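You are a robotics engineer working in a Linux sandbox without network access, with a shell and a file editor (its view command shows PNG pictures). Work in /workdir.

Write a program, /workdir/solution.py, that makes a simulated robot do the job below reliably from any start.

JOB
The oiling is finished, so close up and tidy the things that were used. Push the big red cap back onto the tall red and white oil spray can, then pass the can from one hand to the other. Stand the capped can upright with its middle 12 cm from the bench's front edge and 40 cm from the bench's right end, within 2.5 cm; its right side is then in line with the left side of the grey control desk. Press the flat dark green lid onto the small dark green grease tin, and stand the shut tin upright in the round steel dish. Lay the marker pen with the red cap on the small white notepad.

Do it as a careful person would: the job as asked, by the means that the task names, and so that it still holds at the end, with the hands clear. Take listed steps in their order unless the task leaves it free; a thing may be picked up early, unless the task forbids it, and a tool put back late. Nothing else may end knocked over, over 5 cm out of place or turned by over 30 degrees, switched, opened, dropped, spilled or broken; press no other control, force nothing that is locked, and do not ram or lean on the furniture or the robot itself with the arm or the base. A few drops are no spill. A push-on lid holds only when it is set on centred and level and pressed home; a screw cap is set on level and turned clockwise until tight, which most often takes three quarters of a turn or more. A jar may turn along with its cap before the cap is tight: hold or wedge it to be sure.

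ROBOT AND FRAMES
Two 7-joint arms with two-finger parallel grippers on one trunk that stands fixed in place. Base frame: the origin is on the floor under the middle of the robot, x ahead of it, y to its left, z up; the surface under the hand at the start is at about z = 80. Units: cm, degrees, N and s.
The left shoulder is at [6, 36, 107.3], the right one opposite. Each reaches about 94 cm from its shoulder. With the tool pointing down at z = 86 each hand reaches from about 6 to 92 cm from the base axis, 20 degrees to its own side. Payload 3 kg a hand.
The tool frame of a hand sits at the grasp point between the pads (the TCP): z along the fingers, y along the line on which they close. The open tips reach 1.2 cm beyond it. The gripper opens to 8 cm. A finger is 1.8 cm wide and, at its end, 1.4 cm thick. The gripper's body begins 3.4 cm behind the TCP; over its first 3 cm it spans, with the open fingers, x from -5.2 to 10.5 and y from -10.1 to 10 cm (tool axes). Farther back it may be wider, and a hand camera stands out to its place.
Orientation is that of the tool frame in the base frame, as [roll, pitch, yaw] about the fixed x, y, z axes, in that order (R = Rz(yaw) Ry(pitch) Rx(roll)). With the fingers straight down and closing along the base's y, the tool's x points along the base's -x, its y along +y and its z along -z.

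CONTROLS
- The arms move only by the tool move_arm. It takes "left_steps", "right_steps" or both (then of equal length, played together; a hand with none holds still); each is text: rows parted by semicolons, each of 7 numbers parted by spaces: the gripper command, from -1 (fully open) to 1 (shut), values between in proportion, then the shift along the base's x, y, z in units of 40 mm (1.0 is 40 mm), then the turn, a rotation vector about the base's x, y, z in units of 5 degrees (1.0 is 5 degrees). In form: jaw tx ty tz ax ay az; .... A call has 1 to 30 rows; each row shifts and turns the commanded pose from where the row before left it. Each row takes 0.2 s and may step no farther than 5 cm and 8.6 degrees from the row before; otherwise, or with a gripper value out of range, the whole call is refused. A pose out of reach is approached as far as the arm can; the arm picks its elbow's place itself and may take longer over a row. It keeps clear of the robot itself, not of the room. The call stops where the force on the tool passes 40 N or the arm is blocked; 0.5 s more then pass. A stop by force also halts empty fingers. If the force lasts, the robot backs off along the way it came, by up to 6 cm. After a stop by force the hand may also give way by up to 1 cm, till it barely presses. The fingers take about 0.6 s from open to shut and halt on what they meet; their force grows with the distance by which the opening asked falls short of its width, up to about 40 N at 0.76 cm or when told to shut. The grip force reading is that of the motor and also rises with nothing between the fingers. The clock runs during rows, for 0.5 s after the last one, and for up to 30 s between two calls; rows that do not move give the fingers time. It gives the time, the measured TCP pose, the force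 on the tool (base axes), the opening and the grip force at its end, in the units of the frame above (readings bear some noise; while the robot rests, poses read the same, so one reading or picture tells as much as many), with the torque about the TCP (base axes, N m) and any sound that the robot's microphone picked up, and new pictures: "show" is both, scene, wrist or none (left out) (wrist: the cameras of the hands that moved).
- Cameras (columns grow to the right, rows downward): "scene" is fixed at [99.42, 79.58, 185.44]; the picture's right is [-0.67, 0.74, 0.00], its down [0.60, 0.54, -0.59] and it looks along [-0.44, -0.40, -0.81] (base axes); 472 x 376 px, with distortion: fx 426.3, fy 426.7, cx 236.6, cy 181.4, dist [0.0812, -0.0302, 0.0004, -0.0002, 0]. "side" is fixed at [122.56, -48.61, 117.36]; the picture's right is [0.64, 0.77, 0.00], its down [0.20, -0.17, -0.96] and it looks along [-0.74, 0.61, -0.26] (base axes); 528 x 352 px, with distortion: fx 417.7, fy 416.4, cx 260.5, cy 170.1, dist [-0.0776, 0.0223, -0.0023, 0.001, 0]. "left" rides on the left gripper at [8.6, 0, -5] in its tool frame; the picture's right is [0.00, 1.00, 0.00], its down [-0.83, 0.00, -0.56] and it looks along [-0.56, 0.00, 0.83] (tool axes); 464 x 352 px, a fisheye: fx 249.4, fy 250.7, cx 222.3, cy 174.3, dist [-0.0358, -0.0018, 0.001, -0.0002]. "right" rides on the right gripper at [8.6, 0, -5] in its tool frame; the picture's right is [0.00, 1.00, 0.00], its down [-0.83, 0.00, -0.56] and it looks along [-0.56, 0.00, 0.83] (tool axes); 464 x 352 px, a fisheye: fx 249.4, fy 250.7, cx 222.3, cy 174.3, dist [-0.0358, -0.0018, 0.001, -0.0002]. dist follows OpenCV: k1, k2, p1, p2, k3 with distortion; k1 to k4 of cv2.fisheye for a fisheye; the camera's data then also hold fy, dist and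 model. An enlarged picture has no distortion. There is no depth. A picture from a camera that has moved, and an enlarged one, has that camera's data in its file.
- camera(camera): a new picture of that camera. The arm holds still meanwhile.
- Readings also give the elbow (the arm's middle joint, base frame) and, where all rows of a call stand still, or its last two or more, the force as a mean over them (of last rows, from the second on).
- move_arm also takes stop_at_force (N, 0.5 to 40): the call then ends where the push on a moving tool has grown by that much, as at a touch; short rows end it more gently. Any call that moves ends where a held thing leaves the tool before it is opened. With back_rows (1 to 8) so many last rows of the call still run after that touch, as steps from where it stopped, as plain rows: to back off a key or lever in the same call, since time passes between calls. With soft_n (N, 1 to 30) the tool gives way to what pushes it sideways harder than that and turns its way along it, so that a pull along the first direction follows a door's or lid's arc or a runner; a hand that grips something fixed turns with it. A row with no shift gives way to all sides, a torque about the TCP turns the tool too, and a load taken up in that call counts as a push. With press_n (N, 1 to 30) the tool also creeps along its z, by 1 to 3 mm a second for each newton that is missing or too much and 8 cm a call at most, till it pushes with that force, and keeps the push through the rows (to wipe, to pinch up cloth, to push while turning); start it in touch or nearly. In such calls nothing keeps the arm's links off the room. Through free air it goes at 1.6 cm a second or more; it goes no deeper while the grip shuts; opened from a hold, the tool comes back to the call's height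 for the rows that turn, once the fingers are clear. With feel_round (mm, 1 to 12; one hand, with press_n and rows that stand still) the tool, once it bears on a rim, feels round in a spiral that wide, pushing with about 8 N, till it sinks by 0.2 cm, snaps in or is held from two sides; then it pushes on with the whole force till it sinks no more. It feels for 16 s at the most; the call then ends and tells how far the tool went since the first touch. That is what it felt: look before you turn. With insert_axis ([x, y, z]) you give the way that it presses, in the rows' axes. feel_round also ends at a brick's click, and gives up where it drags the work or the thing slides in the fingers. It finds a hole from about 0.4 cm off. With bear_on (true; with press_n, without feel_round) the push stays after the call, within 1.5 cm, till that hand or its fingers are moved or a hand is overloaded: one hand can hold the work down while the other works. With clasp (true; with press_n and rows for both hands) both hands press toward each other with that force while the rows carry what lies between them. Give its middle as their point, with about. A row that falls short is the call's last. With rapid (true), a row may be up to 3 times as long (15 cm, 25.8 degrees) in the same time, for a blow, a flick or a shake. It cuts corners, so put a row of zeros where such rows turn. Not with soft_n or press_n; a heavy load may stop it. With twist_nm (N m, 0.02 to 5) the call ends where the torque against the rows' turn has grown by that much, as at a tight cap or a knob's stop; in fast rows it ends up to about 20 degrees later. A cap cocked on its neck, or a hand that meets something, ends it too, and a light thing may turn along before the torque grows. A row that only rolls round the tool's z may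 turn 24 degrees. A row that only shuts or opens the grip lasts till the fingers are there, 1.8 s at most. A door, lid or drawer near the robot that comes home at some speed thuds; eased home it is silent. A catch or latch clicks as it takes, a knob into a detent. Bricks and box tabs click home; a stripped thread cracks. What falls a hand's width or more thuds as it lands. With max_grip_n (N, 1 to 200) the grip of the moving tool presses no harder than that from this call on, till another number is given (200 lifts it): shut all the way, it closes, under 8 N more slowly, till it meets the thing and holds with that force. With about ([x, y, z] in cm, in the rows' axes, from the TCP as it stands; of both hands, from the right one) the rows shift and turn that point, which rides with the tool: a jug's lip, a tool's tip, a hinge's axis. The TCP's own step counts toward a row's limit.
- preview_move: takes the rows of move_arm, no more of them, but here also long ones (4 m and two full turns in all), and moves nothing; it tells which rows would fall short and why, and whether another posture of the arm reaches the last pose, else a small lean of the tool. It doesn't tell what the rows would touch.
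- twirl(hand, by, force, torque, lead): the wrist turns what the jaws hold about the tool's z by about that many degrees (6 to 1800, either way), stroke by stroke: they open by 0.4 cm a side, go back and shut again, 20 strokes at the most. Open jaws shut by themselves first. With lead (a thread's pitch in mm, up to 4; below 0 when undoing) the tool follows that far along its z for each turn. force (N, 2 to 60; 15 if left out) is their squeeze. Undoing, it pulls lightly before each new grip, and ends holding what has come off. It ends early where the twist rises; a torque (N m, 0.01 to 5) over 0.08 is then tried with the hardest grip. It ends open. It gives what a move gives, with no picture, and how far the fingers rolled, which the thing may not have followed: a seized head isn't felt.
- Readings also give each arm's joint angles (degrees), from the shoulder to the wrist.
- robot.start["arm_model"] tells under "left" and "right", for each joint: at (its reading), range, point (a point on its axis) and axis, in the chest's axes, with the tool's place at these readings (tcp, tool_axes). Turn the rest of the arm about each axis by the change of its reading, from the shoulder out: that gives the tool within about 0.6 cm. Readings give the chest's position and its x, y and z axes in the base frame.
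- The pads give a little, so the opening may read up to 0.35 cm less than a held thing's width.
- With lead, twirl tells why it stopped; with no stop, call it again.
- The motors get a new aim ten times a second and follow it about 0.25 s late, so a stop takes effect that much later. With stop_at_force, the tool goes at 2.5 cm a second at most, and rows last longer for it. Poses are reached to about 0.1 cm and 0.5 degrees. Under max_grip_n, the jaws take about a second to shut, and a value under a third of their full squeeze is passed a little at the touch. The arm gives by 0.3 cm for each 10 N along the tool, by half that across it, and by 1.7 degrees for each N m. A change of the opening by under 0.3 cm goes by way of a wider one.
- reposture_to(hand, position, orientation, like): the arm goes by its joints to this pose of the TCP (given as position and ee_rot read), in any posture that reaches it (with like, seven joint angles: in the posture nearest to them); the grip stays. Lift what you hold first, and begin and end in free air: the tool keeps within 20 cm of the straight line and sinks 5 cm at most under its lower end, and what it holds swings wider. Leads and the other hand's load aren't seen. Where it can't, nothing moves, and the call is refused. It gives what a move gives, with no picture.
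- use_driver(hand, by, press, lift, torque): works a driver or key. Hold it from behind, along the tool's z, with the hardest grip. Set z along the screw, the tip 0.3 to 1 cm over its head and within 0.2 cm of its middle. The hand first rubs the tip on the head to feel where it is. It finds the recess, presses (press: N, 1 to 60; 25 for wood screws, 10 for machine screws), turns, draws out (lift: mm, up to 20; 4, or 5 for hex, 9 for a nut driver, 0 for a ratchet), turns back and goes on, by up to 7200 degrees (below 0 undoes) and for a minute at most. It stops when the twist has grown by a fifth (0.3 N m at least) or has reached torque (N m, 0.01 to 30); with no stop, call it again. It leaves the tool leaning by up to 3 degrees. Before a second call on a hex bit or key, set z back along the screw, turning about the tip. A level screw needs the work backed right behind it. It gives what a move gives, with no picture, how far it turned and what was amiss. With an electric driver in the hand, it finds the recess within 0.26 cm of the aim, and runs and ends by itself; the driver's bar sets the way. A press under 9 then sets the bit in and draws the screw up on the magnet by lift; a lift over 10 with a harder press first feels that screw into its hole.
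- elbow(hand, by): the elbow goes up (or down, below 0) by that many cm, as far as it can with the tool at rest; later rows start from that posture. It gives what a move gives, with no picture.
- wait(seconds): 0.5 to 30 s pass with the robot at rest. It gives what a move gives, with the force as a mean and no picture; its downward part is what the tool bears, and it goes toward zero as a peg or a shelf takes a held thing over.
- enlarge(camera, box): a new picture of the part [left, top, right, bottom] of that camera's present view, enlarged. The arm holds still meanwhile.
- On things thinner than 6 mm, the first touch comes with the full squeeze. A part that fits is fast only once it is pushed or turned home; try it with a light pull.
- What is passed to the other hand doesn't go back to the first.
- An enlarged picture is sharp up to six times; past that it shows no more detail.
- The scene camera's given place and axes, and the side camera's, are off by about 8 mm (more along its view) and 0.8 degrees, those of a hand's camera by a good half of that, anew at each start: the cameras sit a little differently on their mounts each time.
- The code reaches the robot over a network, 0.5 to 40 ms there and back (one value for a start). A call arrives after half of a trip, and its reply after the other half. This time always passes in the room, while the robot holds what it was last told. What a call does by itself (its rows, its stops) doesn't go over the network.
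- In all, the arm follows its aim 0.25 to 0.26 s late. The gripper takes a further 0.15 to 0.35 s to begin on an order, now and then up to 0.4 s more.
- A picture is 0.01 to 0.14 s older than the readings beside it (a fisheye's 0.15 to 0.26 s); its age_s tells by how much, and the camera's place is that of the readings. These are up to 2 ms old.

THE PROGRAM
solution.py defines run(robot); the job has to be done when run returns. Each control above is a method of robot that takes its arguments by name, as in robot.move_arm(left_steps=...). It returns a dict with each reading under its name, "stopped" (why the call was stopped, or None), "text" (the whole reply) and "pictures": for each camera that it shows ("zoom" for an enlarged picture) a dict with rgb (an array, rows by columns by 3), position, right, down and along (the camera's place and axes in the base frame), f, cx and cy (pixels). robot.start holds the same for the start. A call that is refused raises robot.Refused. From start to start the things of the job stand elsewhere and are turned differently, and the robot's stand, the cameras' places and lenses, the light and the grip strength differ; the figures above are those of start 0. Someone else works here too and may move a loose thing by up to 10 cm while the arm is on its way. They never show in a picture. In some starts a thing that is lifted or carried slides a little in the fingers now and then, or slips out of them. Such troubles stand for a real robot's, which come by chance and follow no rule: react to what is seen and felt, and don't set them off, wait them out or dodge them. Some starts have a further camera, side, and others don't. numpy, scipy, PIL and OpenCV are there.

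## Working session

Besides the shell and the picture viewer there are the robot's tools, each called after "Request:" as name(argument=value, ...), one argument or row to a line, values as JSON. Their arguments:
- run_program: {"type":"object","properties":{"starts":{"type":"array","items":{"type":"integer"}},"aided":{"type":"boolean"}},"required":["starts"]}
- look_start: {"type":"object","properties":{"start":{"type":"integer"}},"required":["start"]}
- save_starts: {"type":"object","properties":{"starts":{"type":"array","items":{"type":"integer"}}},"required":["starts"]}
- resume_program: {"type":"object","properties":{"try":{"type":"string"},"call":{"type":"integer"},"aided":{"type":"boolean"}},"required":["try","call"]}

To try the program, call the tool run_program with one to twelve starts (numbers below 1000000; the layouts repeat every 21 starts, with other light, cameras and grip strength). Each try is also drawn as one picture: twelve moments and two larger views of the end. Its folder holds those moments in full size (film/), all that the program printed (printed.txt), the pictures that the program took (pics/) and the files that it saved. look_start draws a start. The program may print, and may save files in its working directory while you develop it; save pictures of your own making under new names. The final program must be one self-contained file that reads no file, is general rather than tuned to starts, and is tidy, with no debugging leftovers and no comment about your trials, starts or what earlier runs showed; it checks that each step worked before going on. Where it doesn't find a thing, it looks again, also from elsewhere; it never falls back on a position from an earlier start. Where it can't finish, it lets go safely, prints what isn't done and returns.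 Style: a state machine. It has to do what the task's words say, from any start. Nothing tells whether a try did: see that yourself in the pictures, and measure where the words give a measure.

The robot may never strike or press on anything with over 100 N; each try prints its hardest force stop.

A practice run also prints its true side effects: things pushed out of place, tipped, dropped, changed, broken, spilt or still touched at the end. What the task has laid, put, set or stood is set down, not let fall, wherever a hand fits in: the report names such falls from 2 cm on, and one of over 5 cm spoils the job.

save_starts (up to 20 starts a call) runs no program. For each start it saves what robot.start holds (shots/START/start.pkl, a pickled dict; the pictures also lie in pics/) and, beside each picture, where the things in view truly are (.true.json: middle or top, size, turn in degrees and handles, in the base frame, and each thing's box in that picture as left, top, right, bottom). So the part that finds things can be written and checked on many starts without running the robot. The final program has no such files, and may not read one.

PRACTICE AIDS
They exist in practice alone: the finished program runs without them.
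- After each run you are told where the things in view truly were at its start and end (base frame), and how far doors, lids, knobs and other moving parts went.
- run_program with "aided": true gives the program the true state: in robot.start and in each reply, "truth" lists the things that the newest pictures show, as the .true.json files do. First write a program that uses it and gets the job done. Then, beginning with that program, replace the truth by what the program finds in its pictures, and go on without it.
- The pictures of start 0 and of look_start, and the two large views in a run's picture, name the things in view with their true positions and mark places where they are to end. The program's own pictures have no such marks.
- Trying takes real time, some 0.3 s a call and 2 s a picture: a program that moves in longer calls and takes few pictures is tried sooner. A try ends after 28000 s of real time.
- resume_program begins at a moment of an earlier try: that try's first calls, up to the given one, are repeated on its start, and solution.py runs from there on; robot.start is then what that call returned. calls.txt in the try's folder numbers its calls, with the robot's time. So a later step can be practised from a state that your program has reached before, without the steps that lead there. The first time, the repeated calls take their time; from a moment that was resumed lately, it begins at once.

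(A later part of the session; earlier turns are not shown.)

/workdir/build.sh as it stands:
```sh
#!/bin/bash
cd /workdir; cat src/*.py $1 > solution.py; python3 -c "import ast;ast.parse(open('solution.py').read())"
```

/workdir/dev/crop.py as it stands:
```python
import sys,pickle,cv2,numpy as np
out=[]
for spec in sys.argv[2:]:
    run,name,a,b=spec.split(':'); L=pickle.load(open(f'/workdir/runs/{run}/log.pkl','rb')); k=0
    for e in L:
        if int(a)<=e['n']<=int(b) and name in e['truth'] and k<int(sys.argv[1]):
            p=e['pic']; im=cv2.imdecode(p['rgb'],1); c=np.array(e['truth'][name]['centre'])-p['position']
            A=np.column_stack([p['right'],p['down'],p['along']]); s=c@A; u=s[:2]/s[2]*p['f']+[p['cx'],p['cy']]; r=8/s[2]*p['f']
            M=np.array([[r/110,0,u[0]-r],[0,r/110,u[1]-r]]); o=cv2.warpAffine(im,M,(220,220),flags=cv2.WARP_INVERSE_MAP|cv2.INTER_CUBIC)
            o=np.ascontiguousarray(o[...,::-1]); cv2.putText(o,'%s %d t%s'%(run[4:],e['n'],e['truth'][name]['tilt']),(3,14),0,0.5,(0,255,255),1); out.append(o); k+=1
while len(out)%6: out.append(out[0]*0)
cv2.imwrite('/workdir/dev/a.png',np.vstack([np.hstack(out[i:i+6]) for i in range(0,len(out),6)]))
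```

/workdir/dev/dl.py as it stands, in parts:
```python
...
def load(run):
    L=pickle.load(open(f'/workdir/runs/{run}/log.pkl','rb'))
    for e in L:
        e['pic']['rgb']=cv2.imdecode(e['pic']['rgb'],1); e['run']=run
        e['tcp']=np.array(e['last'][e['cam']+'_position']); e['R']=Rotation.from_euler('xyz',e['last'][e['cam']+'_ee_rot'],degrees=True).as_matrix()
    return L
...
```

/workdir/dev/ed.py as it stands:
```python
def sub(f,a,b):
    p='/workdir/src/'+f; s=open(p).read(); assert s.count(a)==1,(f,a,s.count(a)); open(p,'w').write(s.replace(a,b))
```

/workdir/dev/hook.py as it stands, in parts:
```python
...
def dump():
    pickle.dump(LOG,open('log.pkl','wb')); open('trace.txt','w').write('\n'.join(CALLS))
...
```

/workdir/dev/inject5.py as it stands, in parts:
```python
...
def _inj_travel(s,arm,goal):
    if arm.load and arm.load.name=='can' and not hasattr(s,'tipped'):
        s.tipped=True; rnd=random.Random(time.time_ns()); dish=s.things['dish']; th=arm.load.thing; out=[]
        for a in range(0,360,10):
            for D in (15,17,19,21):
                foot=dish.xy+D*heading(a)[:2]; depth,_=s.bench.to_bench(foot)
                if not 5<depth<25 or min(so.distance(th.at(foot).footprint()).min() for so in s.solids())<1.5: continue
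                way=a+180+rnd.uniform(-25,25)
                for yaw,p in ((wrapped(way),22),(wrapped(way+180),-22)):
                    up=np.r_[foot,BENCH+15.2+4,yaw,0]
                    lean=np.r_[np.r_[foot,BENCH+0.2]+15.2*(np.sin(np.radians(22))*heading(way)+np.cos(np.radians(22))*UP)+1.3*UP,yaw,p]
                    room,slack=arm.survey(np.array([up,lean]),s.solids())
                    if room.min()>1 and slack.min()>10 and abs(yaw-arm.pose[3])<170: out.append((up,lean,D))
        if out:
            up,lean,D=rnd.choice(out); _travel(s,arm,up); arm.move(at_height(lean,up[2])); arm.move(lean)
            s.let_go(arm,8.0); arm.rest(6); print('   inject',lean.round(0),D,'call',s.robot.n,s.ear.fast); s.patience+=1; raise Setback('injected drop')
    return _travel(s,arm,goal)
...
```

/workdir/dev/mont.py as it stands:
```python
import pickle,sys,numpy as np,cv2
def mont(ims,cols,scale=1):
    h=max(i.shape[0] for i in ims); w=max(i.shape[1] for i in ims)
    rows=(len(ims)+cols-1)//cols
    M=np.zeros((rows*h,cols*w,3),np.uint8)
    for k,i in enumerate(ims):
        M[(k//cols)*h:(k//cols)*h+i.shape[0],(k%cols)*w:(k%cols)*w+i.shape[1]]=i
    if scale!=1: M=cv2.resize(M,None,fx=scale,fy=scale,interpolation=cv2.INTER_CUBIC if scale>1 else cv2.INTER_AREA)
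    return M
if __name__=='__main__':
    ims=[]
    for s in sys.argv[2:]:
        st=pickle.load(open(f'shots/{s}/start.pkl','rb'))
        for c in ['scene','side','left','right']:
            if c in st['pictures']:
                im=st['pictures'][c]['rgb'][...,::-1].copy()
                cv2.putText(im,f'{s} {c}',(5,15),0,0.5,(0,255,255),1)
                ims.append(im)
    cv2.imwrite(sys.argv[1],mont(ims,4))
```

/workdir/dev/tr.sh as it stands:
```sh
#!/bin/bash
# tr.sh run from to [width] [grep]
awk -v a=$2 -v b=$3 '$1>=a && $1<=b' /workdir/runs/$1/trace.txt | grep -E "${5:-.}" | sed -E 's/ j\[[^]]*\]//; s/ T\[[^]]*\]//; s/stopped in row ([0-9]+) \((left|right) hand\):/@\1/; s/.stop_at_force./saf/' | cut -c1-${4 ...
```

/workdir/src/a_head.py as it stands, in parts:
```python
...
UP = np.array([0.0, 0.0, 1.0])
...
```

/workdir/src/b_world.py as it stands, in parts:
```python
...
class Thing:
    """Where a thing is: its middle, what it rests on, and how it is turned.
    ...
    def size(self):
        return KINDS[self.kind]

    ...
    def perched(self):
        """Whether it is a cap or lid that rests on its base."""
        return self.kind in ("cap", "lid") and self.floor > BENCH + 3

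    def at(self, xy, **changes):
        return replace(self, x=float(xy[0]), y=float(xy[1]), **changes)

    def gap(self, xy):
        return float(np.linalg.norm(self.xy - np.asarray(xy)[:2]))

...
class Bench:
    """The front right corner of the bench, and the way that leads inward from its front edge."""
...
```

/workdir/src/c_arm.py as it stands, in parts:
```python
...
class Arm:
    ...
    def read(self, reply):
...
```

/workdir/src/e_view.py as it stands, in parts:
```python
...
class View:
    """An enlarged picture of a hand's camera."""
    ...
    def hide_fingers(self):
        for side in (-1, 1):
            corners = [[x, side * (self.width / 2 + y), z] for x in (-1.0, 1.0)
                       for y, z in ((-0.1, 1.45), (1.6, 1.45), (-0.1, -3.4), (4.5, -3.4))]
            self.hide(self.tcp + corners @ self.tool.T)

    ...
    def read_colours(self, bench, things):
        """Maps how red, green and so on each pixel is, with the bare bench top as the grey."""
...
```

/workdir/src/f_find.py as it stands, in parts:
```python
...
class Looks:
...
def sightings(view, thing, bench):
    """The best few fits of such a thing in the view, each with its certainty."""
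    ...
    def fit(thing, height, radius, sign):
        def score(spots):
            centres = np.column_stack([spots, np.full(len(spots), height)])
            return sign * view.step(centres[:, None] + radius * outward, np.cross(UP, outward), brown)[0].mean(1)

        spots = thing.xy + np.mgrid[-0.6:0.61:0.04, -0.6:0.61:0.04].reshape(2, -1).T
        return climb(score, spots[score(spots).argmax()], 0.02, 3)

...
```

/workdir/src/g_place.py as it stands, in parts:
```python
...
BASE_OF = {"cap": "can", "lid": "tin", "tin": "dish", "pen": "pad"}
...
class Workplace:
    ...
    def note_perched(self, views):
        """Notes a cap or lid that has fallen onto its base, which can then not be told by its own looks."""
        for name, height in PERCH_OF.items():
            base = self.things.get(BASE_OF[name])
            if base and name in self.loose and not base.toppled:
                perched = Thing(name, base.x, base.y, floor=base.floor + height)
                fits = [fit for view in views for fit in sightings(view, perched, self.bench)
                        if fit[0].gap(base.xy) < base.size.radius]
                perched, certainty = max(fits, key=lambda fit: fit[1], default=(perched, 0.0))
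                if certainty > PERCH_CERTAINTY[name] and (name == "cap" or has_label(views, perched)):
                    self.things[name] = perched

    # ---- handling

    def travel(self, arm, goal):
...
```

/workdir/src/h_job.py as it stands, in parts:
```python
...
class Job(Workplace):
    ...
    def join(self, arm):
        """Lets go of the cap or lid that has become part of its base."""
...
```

Request:
run_program(
  starts=[0,3,6,8,9,13],
  aided=true,
)

```text
start 0: the program ran to its end; ended at 236 s after 149 calls; force stops 0; side effects: none; picture: runs/056_start0/film.png
truly, at the start (base frame, cm): penetrating oil can middle [66.2, 23.0, 88.1], turned -90.0 degrees; front of the bench top [58.2, 35.0, 80.0], turned -90.0 degrees; grease tin middle [68.1, 5.5, 82.5], turned 39.0 degrees; parts dish top [52.3, 11.7, 81.4], turned -176.0 degrees; marker pen middle [68.0, -21.0, 80.9], turned -90.0 degrees; pad of test records middle [55.6, -15.9, 80.4], turned 87.0 degrees; grease tin lid middle [67.0, -7.0, 80.5], turned -90.0 degrees; end cap middle [81.7, -15.6, 82.9], turned -90.0 degrees; end cap middle [81.5, -20.6, 82.9], turned -50.0 degrees; steel parts dish middle [52.3, 11.7, 82.1], turned -176.0 degrees; end cap middle [81.7, -25.6, 82.9], turned -10.0 degrees; finished cylinder middle [81.7, -15.6, 81.5], turned -90.0 degrees; tray of finished cylinders middle [79.2, -20.5, 80.6], turned -90.0 degrees; finished cylinder middle [81.5, -20.6, 81.5], turned -50.0 degrees; lid middle [65.0, 35.0, 82.3], turned -90.0 degrees; finished cylinder middle [81.7, -25.6, 81.5], turned -10.0 degrees
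truly, at the end (base frame, cm): penetrating oil can middle [55.7, -4.8, 88.1], turned -134.0 degrees; front of the bench top [58.2, 35.0, 80.0], turned -90.0 degrees; grease tin middle [68.1, 5.5, 82.5], turned 39.0 degrees; parts dish top [52.3, 11.7, 81.4], turned -176.0 degrees; marker pen middle [68.0, -21.0, 80.9], turned -90.0 degrees; pad of test records middle [55.6, -15.9, 80.4], turned 87.0 degrees
truly, parts that move: upper coils slides from 0 (shut) to 8 (open) mm: 0 at the start, 0 to 0 on the way, 0 at the end; spring feeder slide slides from 0 (shut) to 66 (open) mm: 0 at the start, 0 to 0 on the way, 0 at the end
   inject [ 61.  25.  96.  26. -22.] 21 call 87 {'cap'}
pass_can: injected drop
   at call 87
       109 can [65.9, 27.4, 88.1] tilt 0 -> capped can [65.6 27.2  0.   0. ]  {'cap'}
   stop 149 {'cap'}

start 3: the program ran to its end; ended at 220 s after 139 calls; force stops 0; side effects: none; picture: runs/056_start3/film.png
truly, at the start (base frame, cm): penetrating oil can middle [67.3, 18.7, 88.1], turned -61.0 degrees; front of the bench top [58.2, 30.0, 80.0], turned -90.0 degrees; grease tin middle [70.8, 0.7, 82.5], turned -21.0 degrees; parts dish top [51.0, 18.0, 81.4], turned 102.0 degrees; marker pen middle [67.4, -22.6, 80.9], turned -101.0 degrees; pad of test records middle [50.7, -24.7, 80.4], turned 28.0 degrees; grease tin lid middle [67.0, -12.0, 80.5], turned -90.0 degrees; lid middle [65.0, 30.0, 82.3], turned -90.0 degrees; steel parts dish middle [51.0, 18.0, 82.1], turned 102.0 degrees; tray of finished cylinders middle [79.2, -25.5, 80.6], turned -90.0 degrees; end cap middle [81.5, -25.6, 82.9], turned -50.0 degrees; end cap middle [81.7, -20.6, 82.9], turned -90.0 degrees; end cap middle [81.7,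 -30.6, 82.9], turned -10.0 degrees; finished cylinder middle [81.5, -25.6, 81.5], turned -50.0 degrees; finished cylinder middle [81.7, -20.6, 81.5], turned -90.0 degrees
truly, at the end (base frame, cm): penetrating oil can middle [56.0, -9.9, 88.1], turned -69.0 degrees; front of the bench top [58.2, 30.0, 80.0], turned -90.0 degrees; grease tin middle [70.8, 0.7, 82.5], turned -21.0 degrees; parts dish top [51.0, 18.0, 81.4], turned 102.0 degrees; marker pen middle [67.4, -22.6, 80.9], turned -101.0 degrees; pad of test records middle [50.7, -24.7, 80.4], turned 28.0 degrees; steel parts dish middle [51.0, 18.0, 82.1], turned 102.0 degrees; lid middle [56.0, -9.9, 95.3], turned -83.0 degrees
truly, parts that move: spring feeder slide slides from 0 (shut) to 66 (open) mm: 0 at the start, 0 to 0 on the way, 0 at the end; upper coils slides from 0 (shut) to 8 (open) mm: 0 at the start, 0 to 0 on the way, 0 at the end
   inject [ 61.  16.  96.  21. -22.] 15 call 84 {'cap'}
pass_can: injected drop
   at call 84
       104 can [65.9, 18.7, 88.1] tilt 0 -> capped can [65.8 18.6  0.   0. ]  {'cap'}
   stop 139 {'cap'}

start 6: the program ran to its end; ended at 238 s after 143 calls; force stops 0; side effects: none; picture: runs/056_start6/film.png
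truly, at the start (base frame, cm): penetrating oil can middle [68.6, 27.3, 88.1], turned -82.0 degrees; front of the bench top [58.2, 40.0, 80.0], turned -90.0 degrees; grease tin middle [64.5, 11.9, 82.5], turned -69.0 degrees; parts dish top [52.3, 25.5, 81.4], turned 91.0 degrees; marker pen middle [68.0, -16.0, 80.9], turned -90.0 degrees; pad of test records middle [51.5, -11.5, 80.4], turned -155.0 degrees; steel parts dish middle [52.3, 25.5, 82.1], turned 91.0 degrees; lid middle [65.0, 40.0, 82.3], turned -90.0 degrees; grease tin lid middle [67.0, -2.0, 80.5], turned -90.0 degrees; end cap middle [81.5, -15.6, 82.9], turned -50.0 degrees; end cap middle [81.7, -10.7, 82.9], turned -90.0 degrees; end cap middle [81.7, -20.7, 82.9], turned -10.0 degrees; tray of finished cylinders middle [79.2, -15.5, 80.6], turned -90.0 degrees; finished cylinder middle [81.5, -15.6, 81.5], turned -50.0 degrees; finished cylinder middle [81.7, -10.7, 81.5], turned -90.0 degrees; finished cylinder middle [81.7, -20.7, 81.5], turned -10.0 degrees
truly, at the end (base frame, cm): penetrating oil can middle [56.6, 0.3, 88.1], turned 105.0 degrees; front of the bench top [58.2, 40.0, 80.0], turned -90.0 degrees; grease tin middle [64.5, 11.9, 82.5], turned -69.0 degrees; parts dish top [52.3, 25.5, 81.4], turned 91.0 degrees; marker pen middle [68.0, -16.0, 80.9], turned -90.0 degrees; pad of test records middle [51.5, -11.5, 80.4], turned -155.0 degrees; steel parts dish middle [52.3, 25.5, 82.1], turned 91.0 degrees
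truly, parts that move: spring feeder slide slides from 0 (shut) to 66 (open) mm: 0 at the start, 0 to 0 on the way, 0 at the end; cap pusher slides from 0 (shut) to 83 (open) mm: 0 at the start, 0 to 0 on the way, 0 at the end; upper coils slides from 0 (shut) to 8 (open) mm: 0 at the start, 0 to 0 on the way, 0 at the end
   inject [  62.   34.   96. -143.   22.] 19 call 87 {'cap'}
pass_can: injected drop
   at call 87
       107 can [66.9, 38.1, 88.1] tilt 0 -> capped can [66.9 38.2  0.   0. ]  {'cap'}
   stop 143 {'cap'}

start 8: the program ran to its end; ended at 686 s after 405 calls; force stops 0; side effects: none; picture: runs/056_start8/film.png
truly, at the start (base frame, cm): penetrating oil can middle [70.3, 19.4, 88.1], turned -54.0 degrees; front of the bench top [58.2, 35.0, 80.0], turned -90.0 degrees; grease tin middle [68.8, 2.7, 82.5], turned -113.0 degrees; parts dish top [52.4, 14.9, 81.4], turned 108.0 degrees; marker pen middle [64.8, -19.0, 80.9], turned 155.0 degrees; pad of test records middle [49.4, -19.8, 80.4], turned -170.0 degrees; grease tin lid middle [67.0, -7.0, 80.5], turned -90.0 degrees; lid middle [65.0, 35.0, 82.3], turned -90.0 degrees; end cap middle [81.7, -15.6, 82.9], turned -90.0 degrees; end cap middle [81.5, -20.6, 82.9], turned -50.0 degrees; tray of finished cylinders middle [79.2, -20.5, 80.6], turned -90.0 degrees; finished cylinder middle [81.7, -15.6, 81.5], turned -90.0 degrees; end cap middle [81.7, -25.6, 82.9], turned -10.0 degrees; finished cylinder middle [81.5, -20.6, 81.5], turned -50.0 degrees; steel parts dish middle [52.4, 14.9, 82.1], turned 108.0 degrees; finished cylinder middle [81.7, -25.6, 81.5], turned -10.0 degrees
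truly, at the end (base frame, cm): penetrating oil can middle [56.0, -4.8, 88.1], turned -104.0 degrees; front of the bench top [58.2, 35.0, 80.0], turned -90.0 degrees; grease tin middle [68.8, 2.7, 82.5], turned -113.0 degrees; parts dish top [52.4, 14.9, 81.4], turned 108.0 degrees; marker pen middle [64.8, -19.0, 80.9], turned 155.0 degrees; pad of test records middle [49.4, -19.8, 80.4], turned -170.0 degrees; steel parts dish middle [52.4, 14.9, 82.1], turned 108.0 degrees
truly, parts that move: upper coils slides from 0 (shut) to 8 (open) mm: 0 at the start, 0 to 0 on the way, 0 at the end; spring feeder slide slides from 0 (shut) to 66 (open) mm: 0 at the start, 0 to 0 on the way, 0 at the end; cap pusher slides from 0 (shut) to 83 (open) mm: 0 at the start, 0 to 0 on the way, 0 at the end
   inject [ 62.  27.  96.  44. -22.] 21 call 90 {'cap'}
pass_can: injected drop
   at call 90
       112 can [66.0, 31.2, 88.1] tilt 0 -> capped can [65.9 30.9  0.   0. ]  {'cap'}
pass_can: the can slipped out of the left hand
   at call 125
   off 145 can [-0.2  5.4] [66.2, 25.6, 88.1] 0
   off 163 can [-18.6 -45.1] [66.2, 25.6, 88.1] 0
   off 163 cap [8.2 2.1] [64.5, 24.3, 95.2] 30
       163 can [66.2, 25.6, 88.1] tilt 0 -> can [ 47.6 -19.5   0.    0. ]  set()
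make_room: the left hand met something on its way down
   at call 167
   off 189 can [-18.6 -45.1] [66.2, 25.6, 88.1] 0
   off 189 cap [8.2 2.1] [64.5, 24.3, 95.2] 30
   off 207 can [-18.7 -45.1] [66.2, 25.6, 88.1] 0
   off 207 cap [8.2 2. ] [64.5, 24.3, 95.2] 30
       207 can [66.2, 25.6, 88.1] tilt 0 -> can [ 47.5 -19.5   0.    0. ]  set()
make_room: the left hand met something on its way down
   at call 212
   off 234 cap [ 3.2 -8.4] [64.5, 24.4, 95.2] 29
       234 can [66.2, 25.6, 88.1] tilt 0 -> can [66.5 25.3  0.   0. ]  set()
make_room: the left hand met something on its way down
   at call 237
       257 can [66.2, 25.6, 88.1] tilt 0 -> can [66.5 25.3  0.   0. ]  set()
make_room: the cap is not seen where it was
   at call 264
       286 can [66.2, 25.6, 88.1] tilt 0 -> can [66.5 25.3  0.   0. ]  set()
pass_can: the can slipped out of the left hand
   at call 349
       371 can [65.1, 18.2, 88.1] tilt 0 -> capped can [65.3 18.   0.   0. ]  {'cap'}
   stop 405 {'cap'}

start 9: the program ran to its end; ended at 240 s after 151 calls; force stops 0; side effects: none; picture: runs/056_start9/film.png
truly, at the start (base frame, cm): penetrating oil can middle [74.6, 23.2, 88.1], turned -75.0 degrees; front of the bench top [63.2, 35.0, 80.0], turned -90.0 degrees; grease tin middle [75.9, 4.6, 82.5], turned -75.0 degrees; parts dish top [56.5, 19.1, 81.4], turned 89.0 degrees; marker pen middle [51.6, -17.1, 80.9], turned 105.0 degrees; pad of test records middle [64.9, -19.4, 80.4], turned 33.0 degrees; steel parts dish middle [56.5, 19.1, 82.1], turned 89.0 degrees; lid middle [70.0, 35.0, 82.3], turned -90.0 degrees; grease tin lid middle [72.0, -7.0, 80.5], turned -90.0 degrees; end cap middle [86.5, -20.6, 82.9], turned -50.0 degrees; end cap middle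 [86.7, -15.6, 82.9], turned -90.0 degrees; tray of finished cylinders middle [84.2, -20.5, 80.6], turned -90.0 degrees; end cap middle [86.7, -25.6, 82.9], turned -10.0 degrees
truly, at the end (base frame, cm): penetrating oil can middle [61.0, -5.0, 88.1], turned -178.0 degrees; front of the bench top [63.2, 35.0, 80.0], turned -90.0 degrees; grease tin middle [75.9, 4.6, 82.5], turned -75.0 degrees; parts dish top [56.5, 19.1, 81.4], turned 89.0 degrees; marker pen middle [51.6, -17.1, 80.9], turned 105.0 degrees; pad of test records middle [64.9, -19.4, 80.4], turned 33.0 degrees; steel parts dish middle [56.5, 19.1, 82.1], turned 89.0 degrees
truly, parts that move: spring feeder slide slides from 0 (shut) to 66 (open) mm: 0 at the start, 0 to 0 on the way, 0 at the end; upper coils slides from 0 (shut) to 8 (open) mm: 0 at the start, 0 to 0 on the way, 0 at the end
   inject [ 65.  14.  96. -73. -22.] 15 call 93 {'cap'}
pass_can: injected drop
   at call 93
       116 can [66.3, 8.1, 88.1] tilt 0 -> capped can [66.4  8.   0.   0. ]  {'cap'}
   stop 151 {'cap'}

start 13: the program ran to its end; ended at 236 s after 147 calls; force stops 0; side effects: none; picture: runs/056_start13/film.png
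truly, at the start (base frame, cm): penetrating oil can middle [70.5, 14.3, 88.1], turned 140.0 degrees; front of the bench top [58.2, 30.0, 80.0], turned -90.0 degrees; grease tin middle [55.9, -0.7, 82.5], turned -100.0 degrees; parts dish top [52.3, 14.3, 81.4], turned 148.0 degrees; marker pen middle [68.0, -26.0, 80.9], turned -90.0 degrees; pad of test records middle [52.1, -23.8, 80.4], turned -160.0 degrees; lid middle [65.0, 30.0, 82.3], turned -90.0 degrees; steel parts dish middle [52.3, 14.3, 82.1], turned 148.0 degrees; end cap middle [81.5, -25.6, 82.9], turned -50.0 degrees; end cap middle [81.7, -30.7, 82.9], turned -10.0 degrees; grease tin lid middle [67.0, -12.0, 80.5], turned -90.0 degrees; end cap middle [81.7, -20.7, 82.9], turned -90.0 degrees; tray of finished cylinders middle [79.2, -25.5, 80.6], turned -90.0 degrees; finished cylinder middle [81.5, -25.6, 81.5], turned -50.0 degrees; finished cylinder middle [81.7, -30.7, 81.5], turned -10.0 degrees; finished cylinder middle [81.7, -20.7, 81.5], turned -90.0 degrees
truly, at the end (base frame, cm): penetrating oil can middle [56.2, -10.3, 88.1], turned 41.0 degrees; front of the bench top [58.2, 30.0, 80.0], turned -90.0 degrees; grease tin middle [55.9, -0.7, 82.5], turned -100.0 degrees; parts dish top [52.3, 14.3, 81.4], turned 148.0 degrees; marker pen middle [68.0, -26.0, 80.9], turned -90.0 degrees; pad of test records middle [52.1, -23.8, 80.4], turned -160.0 degrees; lid middle [56.2, -10.3, 95.3], turned 170.0 degrees; steel parts dish middle [52.3, 14.3, 82.1], turned 148.0 degrees
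truly, parts that move: spring feeder slide slides from 0 (shut) to 66 (open) mm: 0 at the start, 0 to 0 on the way, 0 at the end; upper coils slides from 0 (shut) to 8 (open) mm: 0 at the start, 0 to 0 on the way, 0 at the end
   inject [ 54.  24.  96. -71.  22.] 15 call 87 {'cap'}
pass_can: injected drop
   at call 87
       110 can [52.0, 29.3, 88.1] tilt 0 -> capped can [52.  29.8  0.   0. ]  {'cap'}
   stop 147 {'cap'}
```

```bash
cd /workdir && dev/tr.sh 056_start8 122 130 230; grep -E "seen|heard" runs/056_start8/trace.txt | sed -n '12,40p' | cut -c1-200; python3 dev/crop.py 12 056_start8:cap:126:240; cat dev/offl.py | head -50
```

```text
122 t176.0 pass_can/pick/settle l n1  -> [66.11, 30.9, 95.11] [-179.9, 0.0, 150.1] w7.99 F[0.2, -0.4, 0.8]  
123 t176.7 pass_can/pick/settle l n1  -> [66.05, 30.96, 95.23] [-179.9, 0.0, 150.1] w7.99 F[-0.1, 0.4, 0.3]  
124 t178.5 pass_can/pick/close/set_opening l n1  -> [66.02, 30.96, 95.21] [-179.8, 0.0, 149.8] w6.47 F[0.17, 0.33, -0.03]  
124   route can 4.2s (66 31 h0.0) (66 31 h0.0) (66 31 h4.2) (66 18 h4.2) (66 18 h4.2) (63 6 h4.2) (63 6 h4.2) (56 -5 h4.2) (56 -5 h4.2)
125 t186.1 pass_can/_inj_travel/travel/move l n24  -> [66.75, 18.08, 99.64] [-179.9, -0.2, 123.9] w0.00 F[0.0, 0.3, 0.3] @15 the held thing left the tool {'heard': 'pop'}
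126 t186.8 draw_back/draw_back/halt l n1  -> [66.76, 18.13, 99.63] [-179.8, -0.2, 123.9] w0.00 F[0.11, 0.25, -0.02]  
127 t187.9 draw_back/draw_back/set_opening l n1  -> [66.76, 18.13, 99.63] [-179.8, -0.2, 123.9] w1.21 F[0.19, 0.1, -0.05]  
128 t189.5 draw_back/draw_back/withdraw/move l n5  -> [66.81, 18.09, 107.1] [-179.8, -0.2, 123.9] w1.21 F[-0.4, -0.1, -0.2]  
129 t190.2 draw_back/draw_back/halt r n1  -> [41.98, -46.08, 110.32] [179.9, -0.2, -179.8] w8.01 F[-0.2, 0.01, 0.17]  
130 t194.6 _look_round/look_round/_inj_travel/travel/park/move l n12  -> [42.05, 46.12, 109.91] [179.9, -0.2, -179.9] w7.97 F[0.1, -0.8, 0.4]  
125 t186.1 pass_can/_inj_travel/travel/move l n24  -> [66.75, 18.08, 99.64] [-179.9, -0.2, 123.9] w0.00 F[0.0, 0.3, 0.3] T[0.0, 0.0, 0.0] j[17, 19, 0, 104, 0, 57, -40] stopped in row 15 (left hand): t
145   seen dish [ 0.26 -0.13], pad [0.14 0.19], can [-0.19  5.39], tin [0.49 0.17], pen [ 0.03 -0.03], lid [ 0.23 -0.17] missing ['can']
163   seen can [-18.62 -45.09], cap [8.22 2.11] tilt 30 missing []
189   seen dish [ 0.21 -0.1 ], pad [0.12 0.2 ], can [-18.62 -45.09], tin [0.46 0.22], pen [-0.02 -0.  ], lid [ 0.18 -0.15], cap [8.22 2.11] tilt 30 missing ['cap', 'can']
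207   seen can [-18.75 -45.09], cap [8.17 2.04] tilt 30 missing []
234   seen dish [ 0.21 -0.1 ], pad [0.22 0.14], can [ 0.32 -0.33], tin [ 0.06 -0.15], pen [-0.04  0.07], lid [ 0.21 -0.15], cap [ 3.18 -8.37] tilt 29 missing []
257   seen dish [ 0.19 -0.13], pad [0.14 0.24], can [ 0.32 -0.33], tin [0.46 0.2 ], pen [-0.02  0.02], lid [ 0.18 -0.15], cap [-0.73 -0.61] tilt 30 PERCHED missing []
260   seen cap [-0.43 -0.48] tilt 30 PERCHED missing []
264   seen cap [-0.43 -0.48] tilt 30 PERCHED missing ['cap']
286   seen dish [ 0.21 -0.13], pad [0.22 0.14], can [ 0.32 -0.33], tin [ 0.09 -0.1 ], pen [ 0.26 -0.28], lid [ 0.23 -0.1 ], cap [-0.61 -0.56] tilt 30 PERCHED missing []
289   seen cap [-0.48 -0.51] tilt 30 PERCHED missing []
293   seen cap [-0.48 -0.51] tilt 30 PERCHED missing ['cap']
304   seen cap [-0.12 -0.05] missing []
309   seen cap [-0.07  0.05] missing []
313   seen cap [-0.02  0.07] missing []
319   seen can [-0.23 -0.15] missing []
334 t557.6 cap_can/press_on/press_down l n8 {'press_n': 10} -> [66.01, 25.46, 96.6] [179.7, 0.4, 134.8] w6.43 F[0.18, 1.84, 8.54] T[0.12, -0.21, 0.04] j[-7, 18, 18, 112, -7, 50, -31]  {'heard': 'snap'
338   seen can [-0.06 -0.1 ] missing []
341   seen can [-0.02 -0.14] missing []
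345   seen can [-0.02 -0.11] missing []
371   seen dish [ 0.19 -0.08], pad [0.09 0.18], can [ 0.23 -0.19], tin [0.44 0.15], pen [-0.04 -0.  ], lid [ 0.18 -0.12] missing []
374   seen can [ 0.06 -0.14] missing []
378   seen can [ 0.01 -0.14] missing []
403   seen can [ 0.01 -0.16] missing []
import sys,pickle,time,types,glob
exec(''.join(open(f).read() for f in sorted(glob.glob('/workdir/src/*.py'))))
np.set_printoptions(precision=2,suppress=True,linewidth=200)
L=pickle.load(open('/workdir/dev/layouts.pkl','rb'))
def setup(s):
    robot=types.SimpleNamespace(start=pickle.load(open(f'/workdir/shots/{s}/start.pkl','rb')))
    l=L[s]; j=Job(robot); j.bench=Bench(*l['bench'][:2],0); l.setdefault('cap',(j.bench.x+21,j.bench.y+80,0))
    j.things={n:Thing(n,*l[n],lying=n in('pen','pad')) for n in l if n!='bench'}
    return j
def put_arm(arm,pose):
    for part in np.linspace(0,1,12)[1:]:
        q,_=arm.linkage.follow(arm.joints[None],(arm.pose+part*(pose-arm.pose))[None],3); arm.joints=q[0]
    arm.pose=pose.copy(); arm.position=pose[:3].copy()
```

View /workdir/dev/a.png

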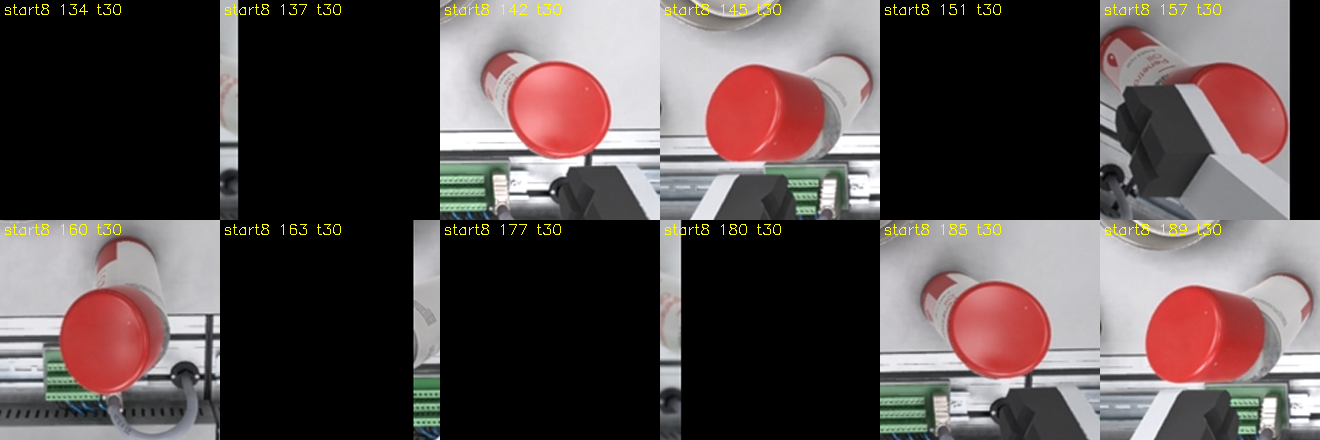

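```bash
cd /workdir && cat dev/perch2.py; cat dev/lg.py | head -40
```

```text
import sys,pickle,glob,types,cv2,numpy as np,itertools
exec(''.join(open(f).read() for f in sorted(glob.glob('/workdir/src/[a-f]*.py'))))
def mk(e):
    p=dict(e['pic']); p['rgb']=cv2.imdecode(p['rgb'],1); h=e['cam']; l=e['last']
    arm=types.SimpleNamespace(position=np.array(l[h+'_position']),axes=Rotation.from_euler('xyz',l[h+'_ee_rot'],degrees=True).as_matrix(),camera_shift=e['shift'],width=l[h+'_gripper_width'])
    v=View(p,arm); v.hide_fingers(); return v
neg=[]
for f in sorted(glob.glob('/workdir/runs/0[2-4]*/log.pkl')):
    run=f.split('/')[-2]; k=0
    for e in pickle.load(open(f,'rb')):
        if 'look_round' not in e['tag'] or not e.get('bench'): continue
        T=e['truth']
        if 'tin' in T and e['things'].get('tin',{'kind':'tin'})['kind']=='tin' and T['tin']['tilt']<5:
            pos='lid' in T and 84.5<T['lid']['centre'][2]<87
            k+=1
            if k>8: continue
            v=mk(e); b=Bench(**e['bench']); v.read_colours(b,[Thing(**t) for t in e['things'].values()])
            tin=np.array(T['tin']['centre'][:2])
            fits=[x for x in sightings(v,Thing('lid',0,0,floor=84.85),b) if x[0].gap(tin)<2.25]
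            th,c=max(fits,key=lambda x:x[1],default=(None,0))
            if pos: print(run,e['n'],'tilt',T['lid']['tilt'],'c %.2f'%c,th and has_label([v],th))
            else: neg.append((round(c,2),th and has_label([v],th),run,e['n']))
print(len(neg),sorted(neg,key=lambda r:r[0])[-8:])
import pickle,cv2,sys,numpy as np
sys.path.insert(0,'/workdir/dev')
from mont import mont
def pics(run,pred):
    L=pickle.load(open(f'runs/{run}/log.pkl','rb'))
    return [(e,list(e['rep']['pictures'].values())[0]) for e in L if pred(e)]
```

```bash
cd /workdir && nproc && cat > dev/perch3.py <<'EOF'
import sys,pickle,glob,types,cv2,numpy as np,itertools
from multiprocessing import Pool
exec(''.join(open(f).read() for f in sorted(glob.glob('/workdir/src/[a-f]*.py'))))
def mk(e):
    p=dict(e['pic']); p['rgb']=cv2.imdecode(p['rgb'],1); h=e['cam']; l=e['last']
    arm=types.SimpleNamespace(position=np.array(l[h+'_position']),axes=Rotation.from_euler('xyz',l[h+'_ee_rot'],degrees=True).as_matrix(),camera_shift=e['shift'],width=l[h+'_gripper_width'])
    v=View(p,arm); v.hide_fingers(); return v
def job(f):
    run=f.split('/')[-2]; out=[]; k=0; T={}
    for e in pickle.load(open(f,'rb')):
        T.update(e['truth'])
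        if 'look_round' not in e['tag'] or not e.get('bench') or 'cap' not in T or 'can' not in T: continue
        cap=T['cap']
        if e['things'].get('can',{}).get('kind')=='capped can' and cap['tilt']<10: continue
        pos=cap['centre'][2]>92
        if not pos:
            k+=1
            if k>12 or (k<=4 and hash(run)%4): continue
        v=mk(e); b=Bench(**e['bench']); v.read_colours(b,[Thing(**t) for t in e['things'].values()])
        P,c=max(sightings(v,Thing('cap',0,0,floor=93.05),b),key=lambda x:x[1],default=(None,0))
        B,d=max([x for form in (Thing('cap',0,0),Thing('cap',0,0,upturned=True)) for x in sightings(v,form,b)],key=lambda x:x[1],default=(None,0))
        u=0
        if P:
            can=Thing('capped can',P.x,P.y); g=np.mgrid[-2.5:2.6:.25,-2.5:2.6:.25].reshape(2,-1).T
            u=max((x[1] for x in sightings(v,can,b) if x[0].gap(P.xy)<3.3),default=0)
        out.append((pos,run,e['n'],cap['tilt'],round(c,2),P and round(P.gap(cap['centre']),1),round(d,2),round(u,2)))
    return out
if __name__=='__main__':
    R=sum(Pool(4).map(job,sorted(glob.glob('/workdir/runs/03[6-9]*/log.pkl')+glob.glob('/workdir/runs/04[0-4]*/log.pkl')+glob.glob('/workdir/runs/056_start8/log.pkl'))),[])
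    pickle.dump(R,open('/workdir/dev/R3.pkl','wb'))
    for r in R:
        if r[0] and r[4]>0.12: print(r)
    neg=sorted([r for r in R if not r[0]],key=lambda r:-r[4]); print(len(neg)); 
    for r in neg[:15]: print(r)
EOF
time python3 dev/perch3.py
```

```text
2
(True, '040_start0', 64, 30, 0.4, 0.4, 0.35, 0.25)
(True, '040_start0', 68, 30, 0.15, 0.5, 0.3, 0.2)
(True, '040_start0', 83, 30, 0.41, 0.1, 0.18, 0.37)
(True, '040_start0', 104, 30, 0.69, 0.3, 0.46, 0.28)
(True, '040_start0', 107, 30, 0.24, 0.6, 0.28, 0.33)
(True, '040_start15', 61, 6, 0.78, 0.2, 0.4, 0.41)
(True, '040_start15', 64, 6, 0.45, 0.2, 0.11, 0.35)
(True, '040_start20', 65, 31, 0.42, 0.7, 0.51, 0.31)
(True, '040_start20', 90, 29, 0.44, 0.7, 0.4, 0.32)
(True, '040_start20', 93, 29, 0.17, 0.4, 0.16, 0.24)
(True, '040_start20', 108, 29, 0.44, 0.6, 0.43, 0.32)
(True, '040_start20', 111, 29, 0.15, 0.4, 0.14, 0.28)
(True, '040_start20', 126, 29, 0.46, 0.6, 0.37, 0.33)
(True, '040_start20', 129, 29, 0.15, 0.4, 0.16, 0.29)
(True, '040_start20', 144, 29, 0.43, 0.7, 0.46, 0.19)
(True, '040_start20', 147, 29, 0.15, 0.5, 0.17, 0.3)
(True, '040_start20', 162, 29, 0.46, 0.7, 0.41, 0.22)
(True, '040_start20', 166, 29, 0.15, 0.4, 0.18, 0.29)
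(True, '040_start20', 181, 29, 0.45, 0.7, 0.39, 0.31)
(True, '040_start20', 184, 29, 0.15, 0.4, 0.18, 0.29)
(True, '040_start20', 199, 29, 0.46, 0.7, 0.44, 0.18)
(True, '040_start20', 203, 29, 0.15, 0.5, 0.16, 0.26)
(True, '040_start20', 219, 29, 0.46, 0.6, 0.43, 0.3)
(True, '040_start20', 222, 29, 0.18, 0.5, 0.16, 0.24)
(True, '040_start20', 233, 29, 0.31, 0.3, 0, 0.32)
(True, '040_start20', 236, 29, 0.4, 0.3, 0, 0.32)
(True, '040_start20', 257, 29, 0.4, 0.4, 0.14, 0.22)
(True, '040_start20', 260, 29, 0.14, 2.1, 0.13, 0.28)
(True, '040_start20', 276, 29, 0.45, 0.7, 0.45, 0.17)
(True, '040_start20', 279, 29, 0.14, 0.4, 0.17, 0.29)
(True, '040_start20', 289, 29, 0.31, 0.4, 0.09, 0.34)
(True, '040_start20', 292, 29, 0.46, 0.4, 0, 0.32)
(True, '040_start20', 311, 29, 0.43, 0.4, 0.14, 0.17)
(True, '040_start20', 330, 29, 0.45, 0.6, 0.37, 0.15)
(True, '040_start20', 333, 29, 0.16, 0.4, 0.18, 0.29)
(True, '044_start12', 85, 33, 0.41, 0.9, 0, 0.2)
(True, '044_start12', 119, 33, 0.43, 0.7, 0, 0.2)
(True, '044_start12', 174, 33, 0.42, 0.8, 0, 0.19)
(True, '044_start12', 229, 33, 0.42, 0.8, 0, 0.22)
(True, '044_start12', 284, 33, 0.42, 0.9, 0, 0.2)
(True, '044_start12', 335, 33, 0.42, 0.7, 0, 0.2)
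(True, '044_start12', 386, 33, 0.41, 0.3, 0, 0.27)
(True, '044_start12', 442, 33, 0.43, 0.8, 0, 0.29)
(True, '044_start12', 498, 33, 0.4, 0.3, 0, 0.27)
(True, '044_start16', 172, 0, 0.59, 0.1, 0, 0.6)
(True, '044_start16', 175, 0, 0.24, 0.1, 0, 0.34)
(True, '044_start2', 85, 29, 0.56, 1.5, 0.47, 0.17)
(True, '044_start2', 88, 29, 0.34, 0.0, 0.46, 0.13)
(True, '044_start2', 132, 29, 0.49, 1.2, 0.47, 0.15)
(True, '044_start2', 135, 29, 0.34, 0.0, 0.44, 0.13)
(True, '044_start5', 63, 41, 0.24, 0.1, 0.3, 0.29)
(True, '044_start5', 66, 41, 0.3, 0.8, 0.36, 0.21)
(True, '044_start5', 91, 41, 0.2, 0.1, 0.22, 0.3)
(True, '044_start5', 94, 41, 0.3, 0.7, 0.39, 0.23)
(True, '056_start8', 142, 30, 0.64, 0.8, 0.38, 0.23)
(True, '056_start8', 145, 30, 0.55, 0.6, 0.46, 0.18)
(True, '056_start8', 160, 30, 0.44, 0.6, 0.52, 0.14)
(True, '056_start8', 185, 30, 0.63, 0.8, 0.38, 0.2)
(True, '056_start8', 189, 30, 0.56, 0.5, 0.43, 0.17)
(True, '056_start8', 201, 30, 0.19, 1.4, 0.42, 0.14)
(True, '056_start8', 204, 30, 0.45, 0.6, 0.47, 0.13)
(True, '056_start8', 230, 29, 0.62, 0.9, 0.42, 0.22)
(True, '056_start8', 234, 29, 0.53, 0.6, 0.46, 0.18)
(True, '056_start8', 254, 30, 0.61, 1.0, 0.42, 0.2)
(True, '056_start8', 257, 30, 0.55, 0.5, 0.45, 0.17)
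(True, '056_start8', 283, 30, 0.63, 0.8, 0.44, 0.2)
(True, '056_start8', 286, 30, 0.54, 0.4, 0.46, 0.15)
207
(False, '041_start4', 30, 0, 0.24, 3.7, 0.93, 0.18)
(False, '043_start17', 126, 0, 0.24, 9.6, 0.95, 0)
(False, '037_start13', 25, 0, 0.23, 3.8, 0.94, 0.18)
(False, '039_start6', 29, 0, 0.23, 3.5, 0.93, 0.2)
(False, '040_start3', 65, 0, 0.23, 8.0, 0.91, 0.1)
(False, '042_start17', 28, 0, 0.23, 7.3, 0.8, 0.09)
(False, '037_start13', 66, 0, 0.22, 3.0, 0.94, 0.19)
(False, '037_start20', 64, 0, 0.22, 3.2, 0.94, 0.18)
(False, '037_start20', 100, 0, 0.22, 4.5, 0.94, 0.17)
(False, '039_start11', 84, 0, 0.22, 10.7, 0.94, 0)
(False, '039_start11', 87, 0, 0.22, 3.7, 0.92, 0.18)
(False, '039_start2', 84, 0, 0.22, 2.8, 0.94, 0.19)
(False, '040_start3', 62, 0, 0.22, 3.5, 0.9, 0.15)
(False, '043_start17', 29, 0, 0.22, 7.4, 0.82, 0.09)
(False, '043_start17', 33, 0, 0.22, 2.6, 0.94, 0.22)
real	0m32.989s
user	1m0.204s
sys	0m3.495s
```

```bash
cd /workdir && python3 - <<'EOF'
exec(open('/workdir/dev/ed.py').read())
sub('g_place.py','''                        if fit[0].gap(base.xy) < base.size.radius]
''','''                        if name == "cap" or fit[0].gap(base.xy) < base.size.radius]
''')
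sub('g_place.py','''                    self.things[name] = perched
''','''                    self.things[name] = perched
                    if perched.gap(base.xy) > base.size.radius:
                        self.things[BASE_OF[name]] = base.at(perched.xy)
''')
s=open('dev/inject5.py').read().replace('22','36').replace('+1.3*UP','+2.0*UP').replace('(15,17,19,21)','(14,16,18,20)')
open('dev/inject5.py','w').write(s)
EOF
./build.sh "dev/hook.py dev/inject5.py"
```

```text
(no output)
```

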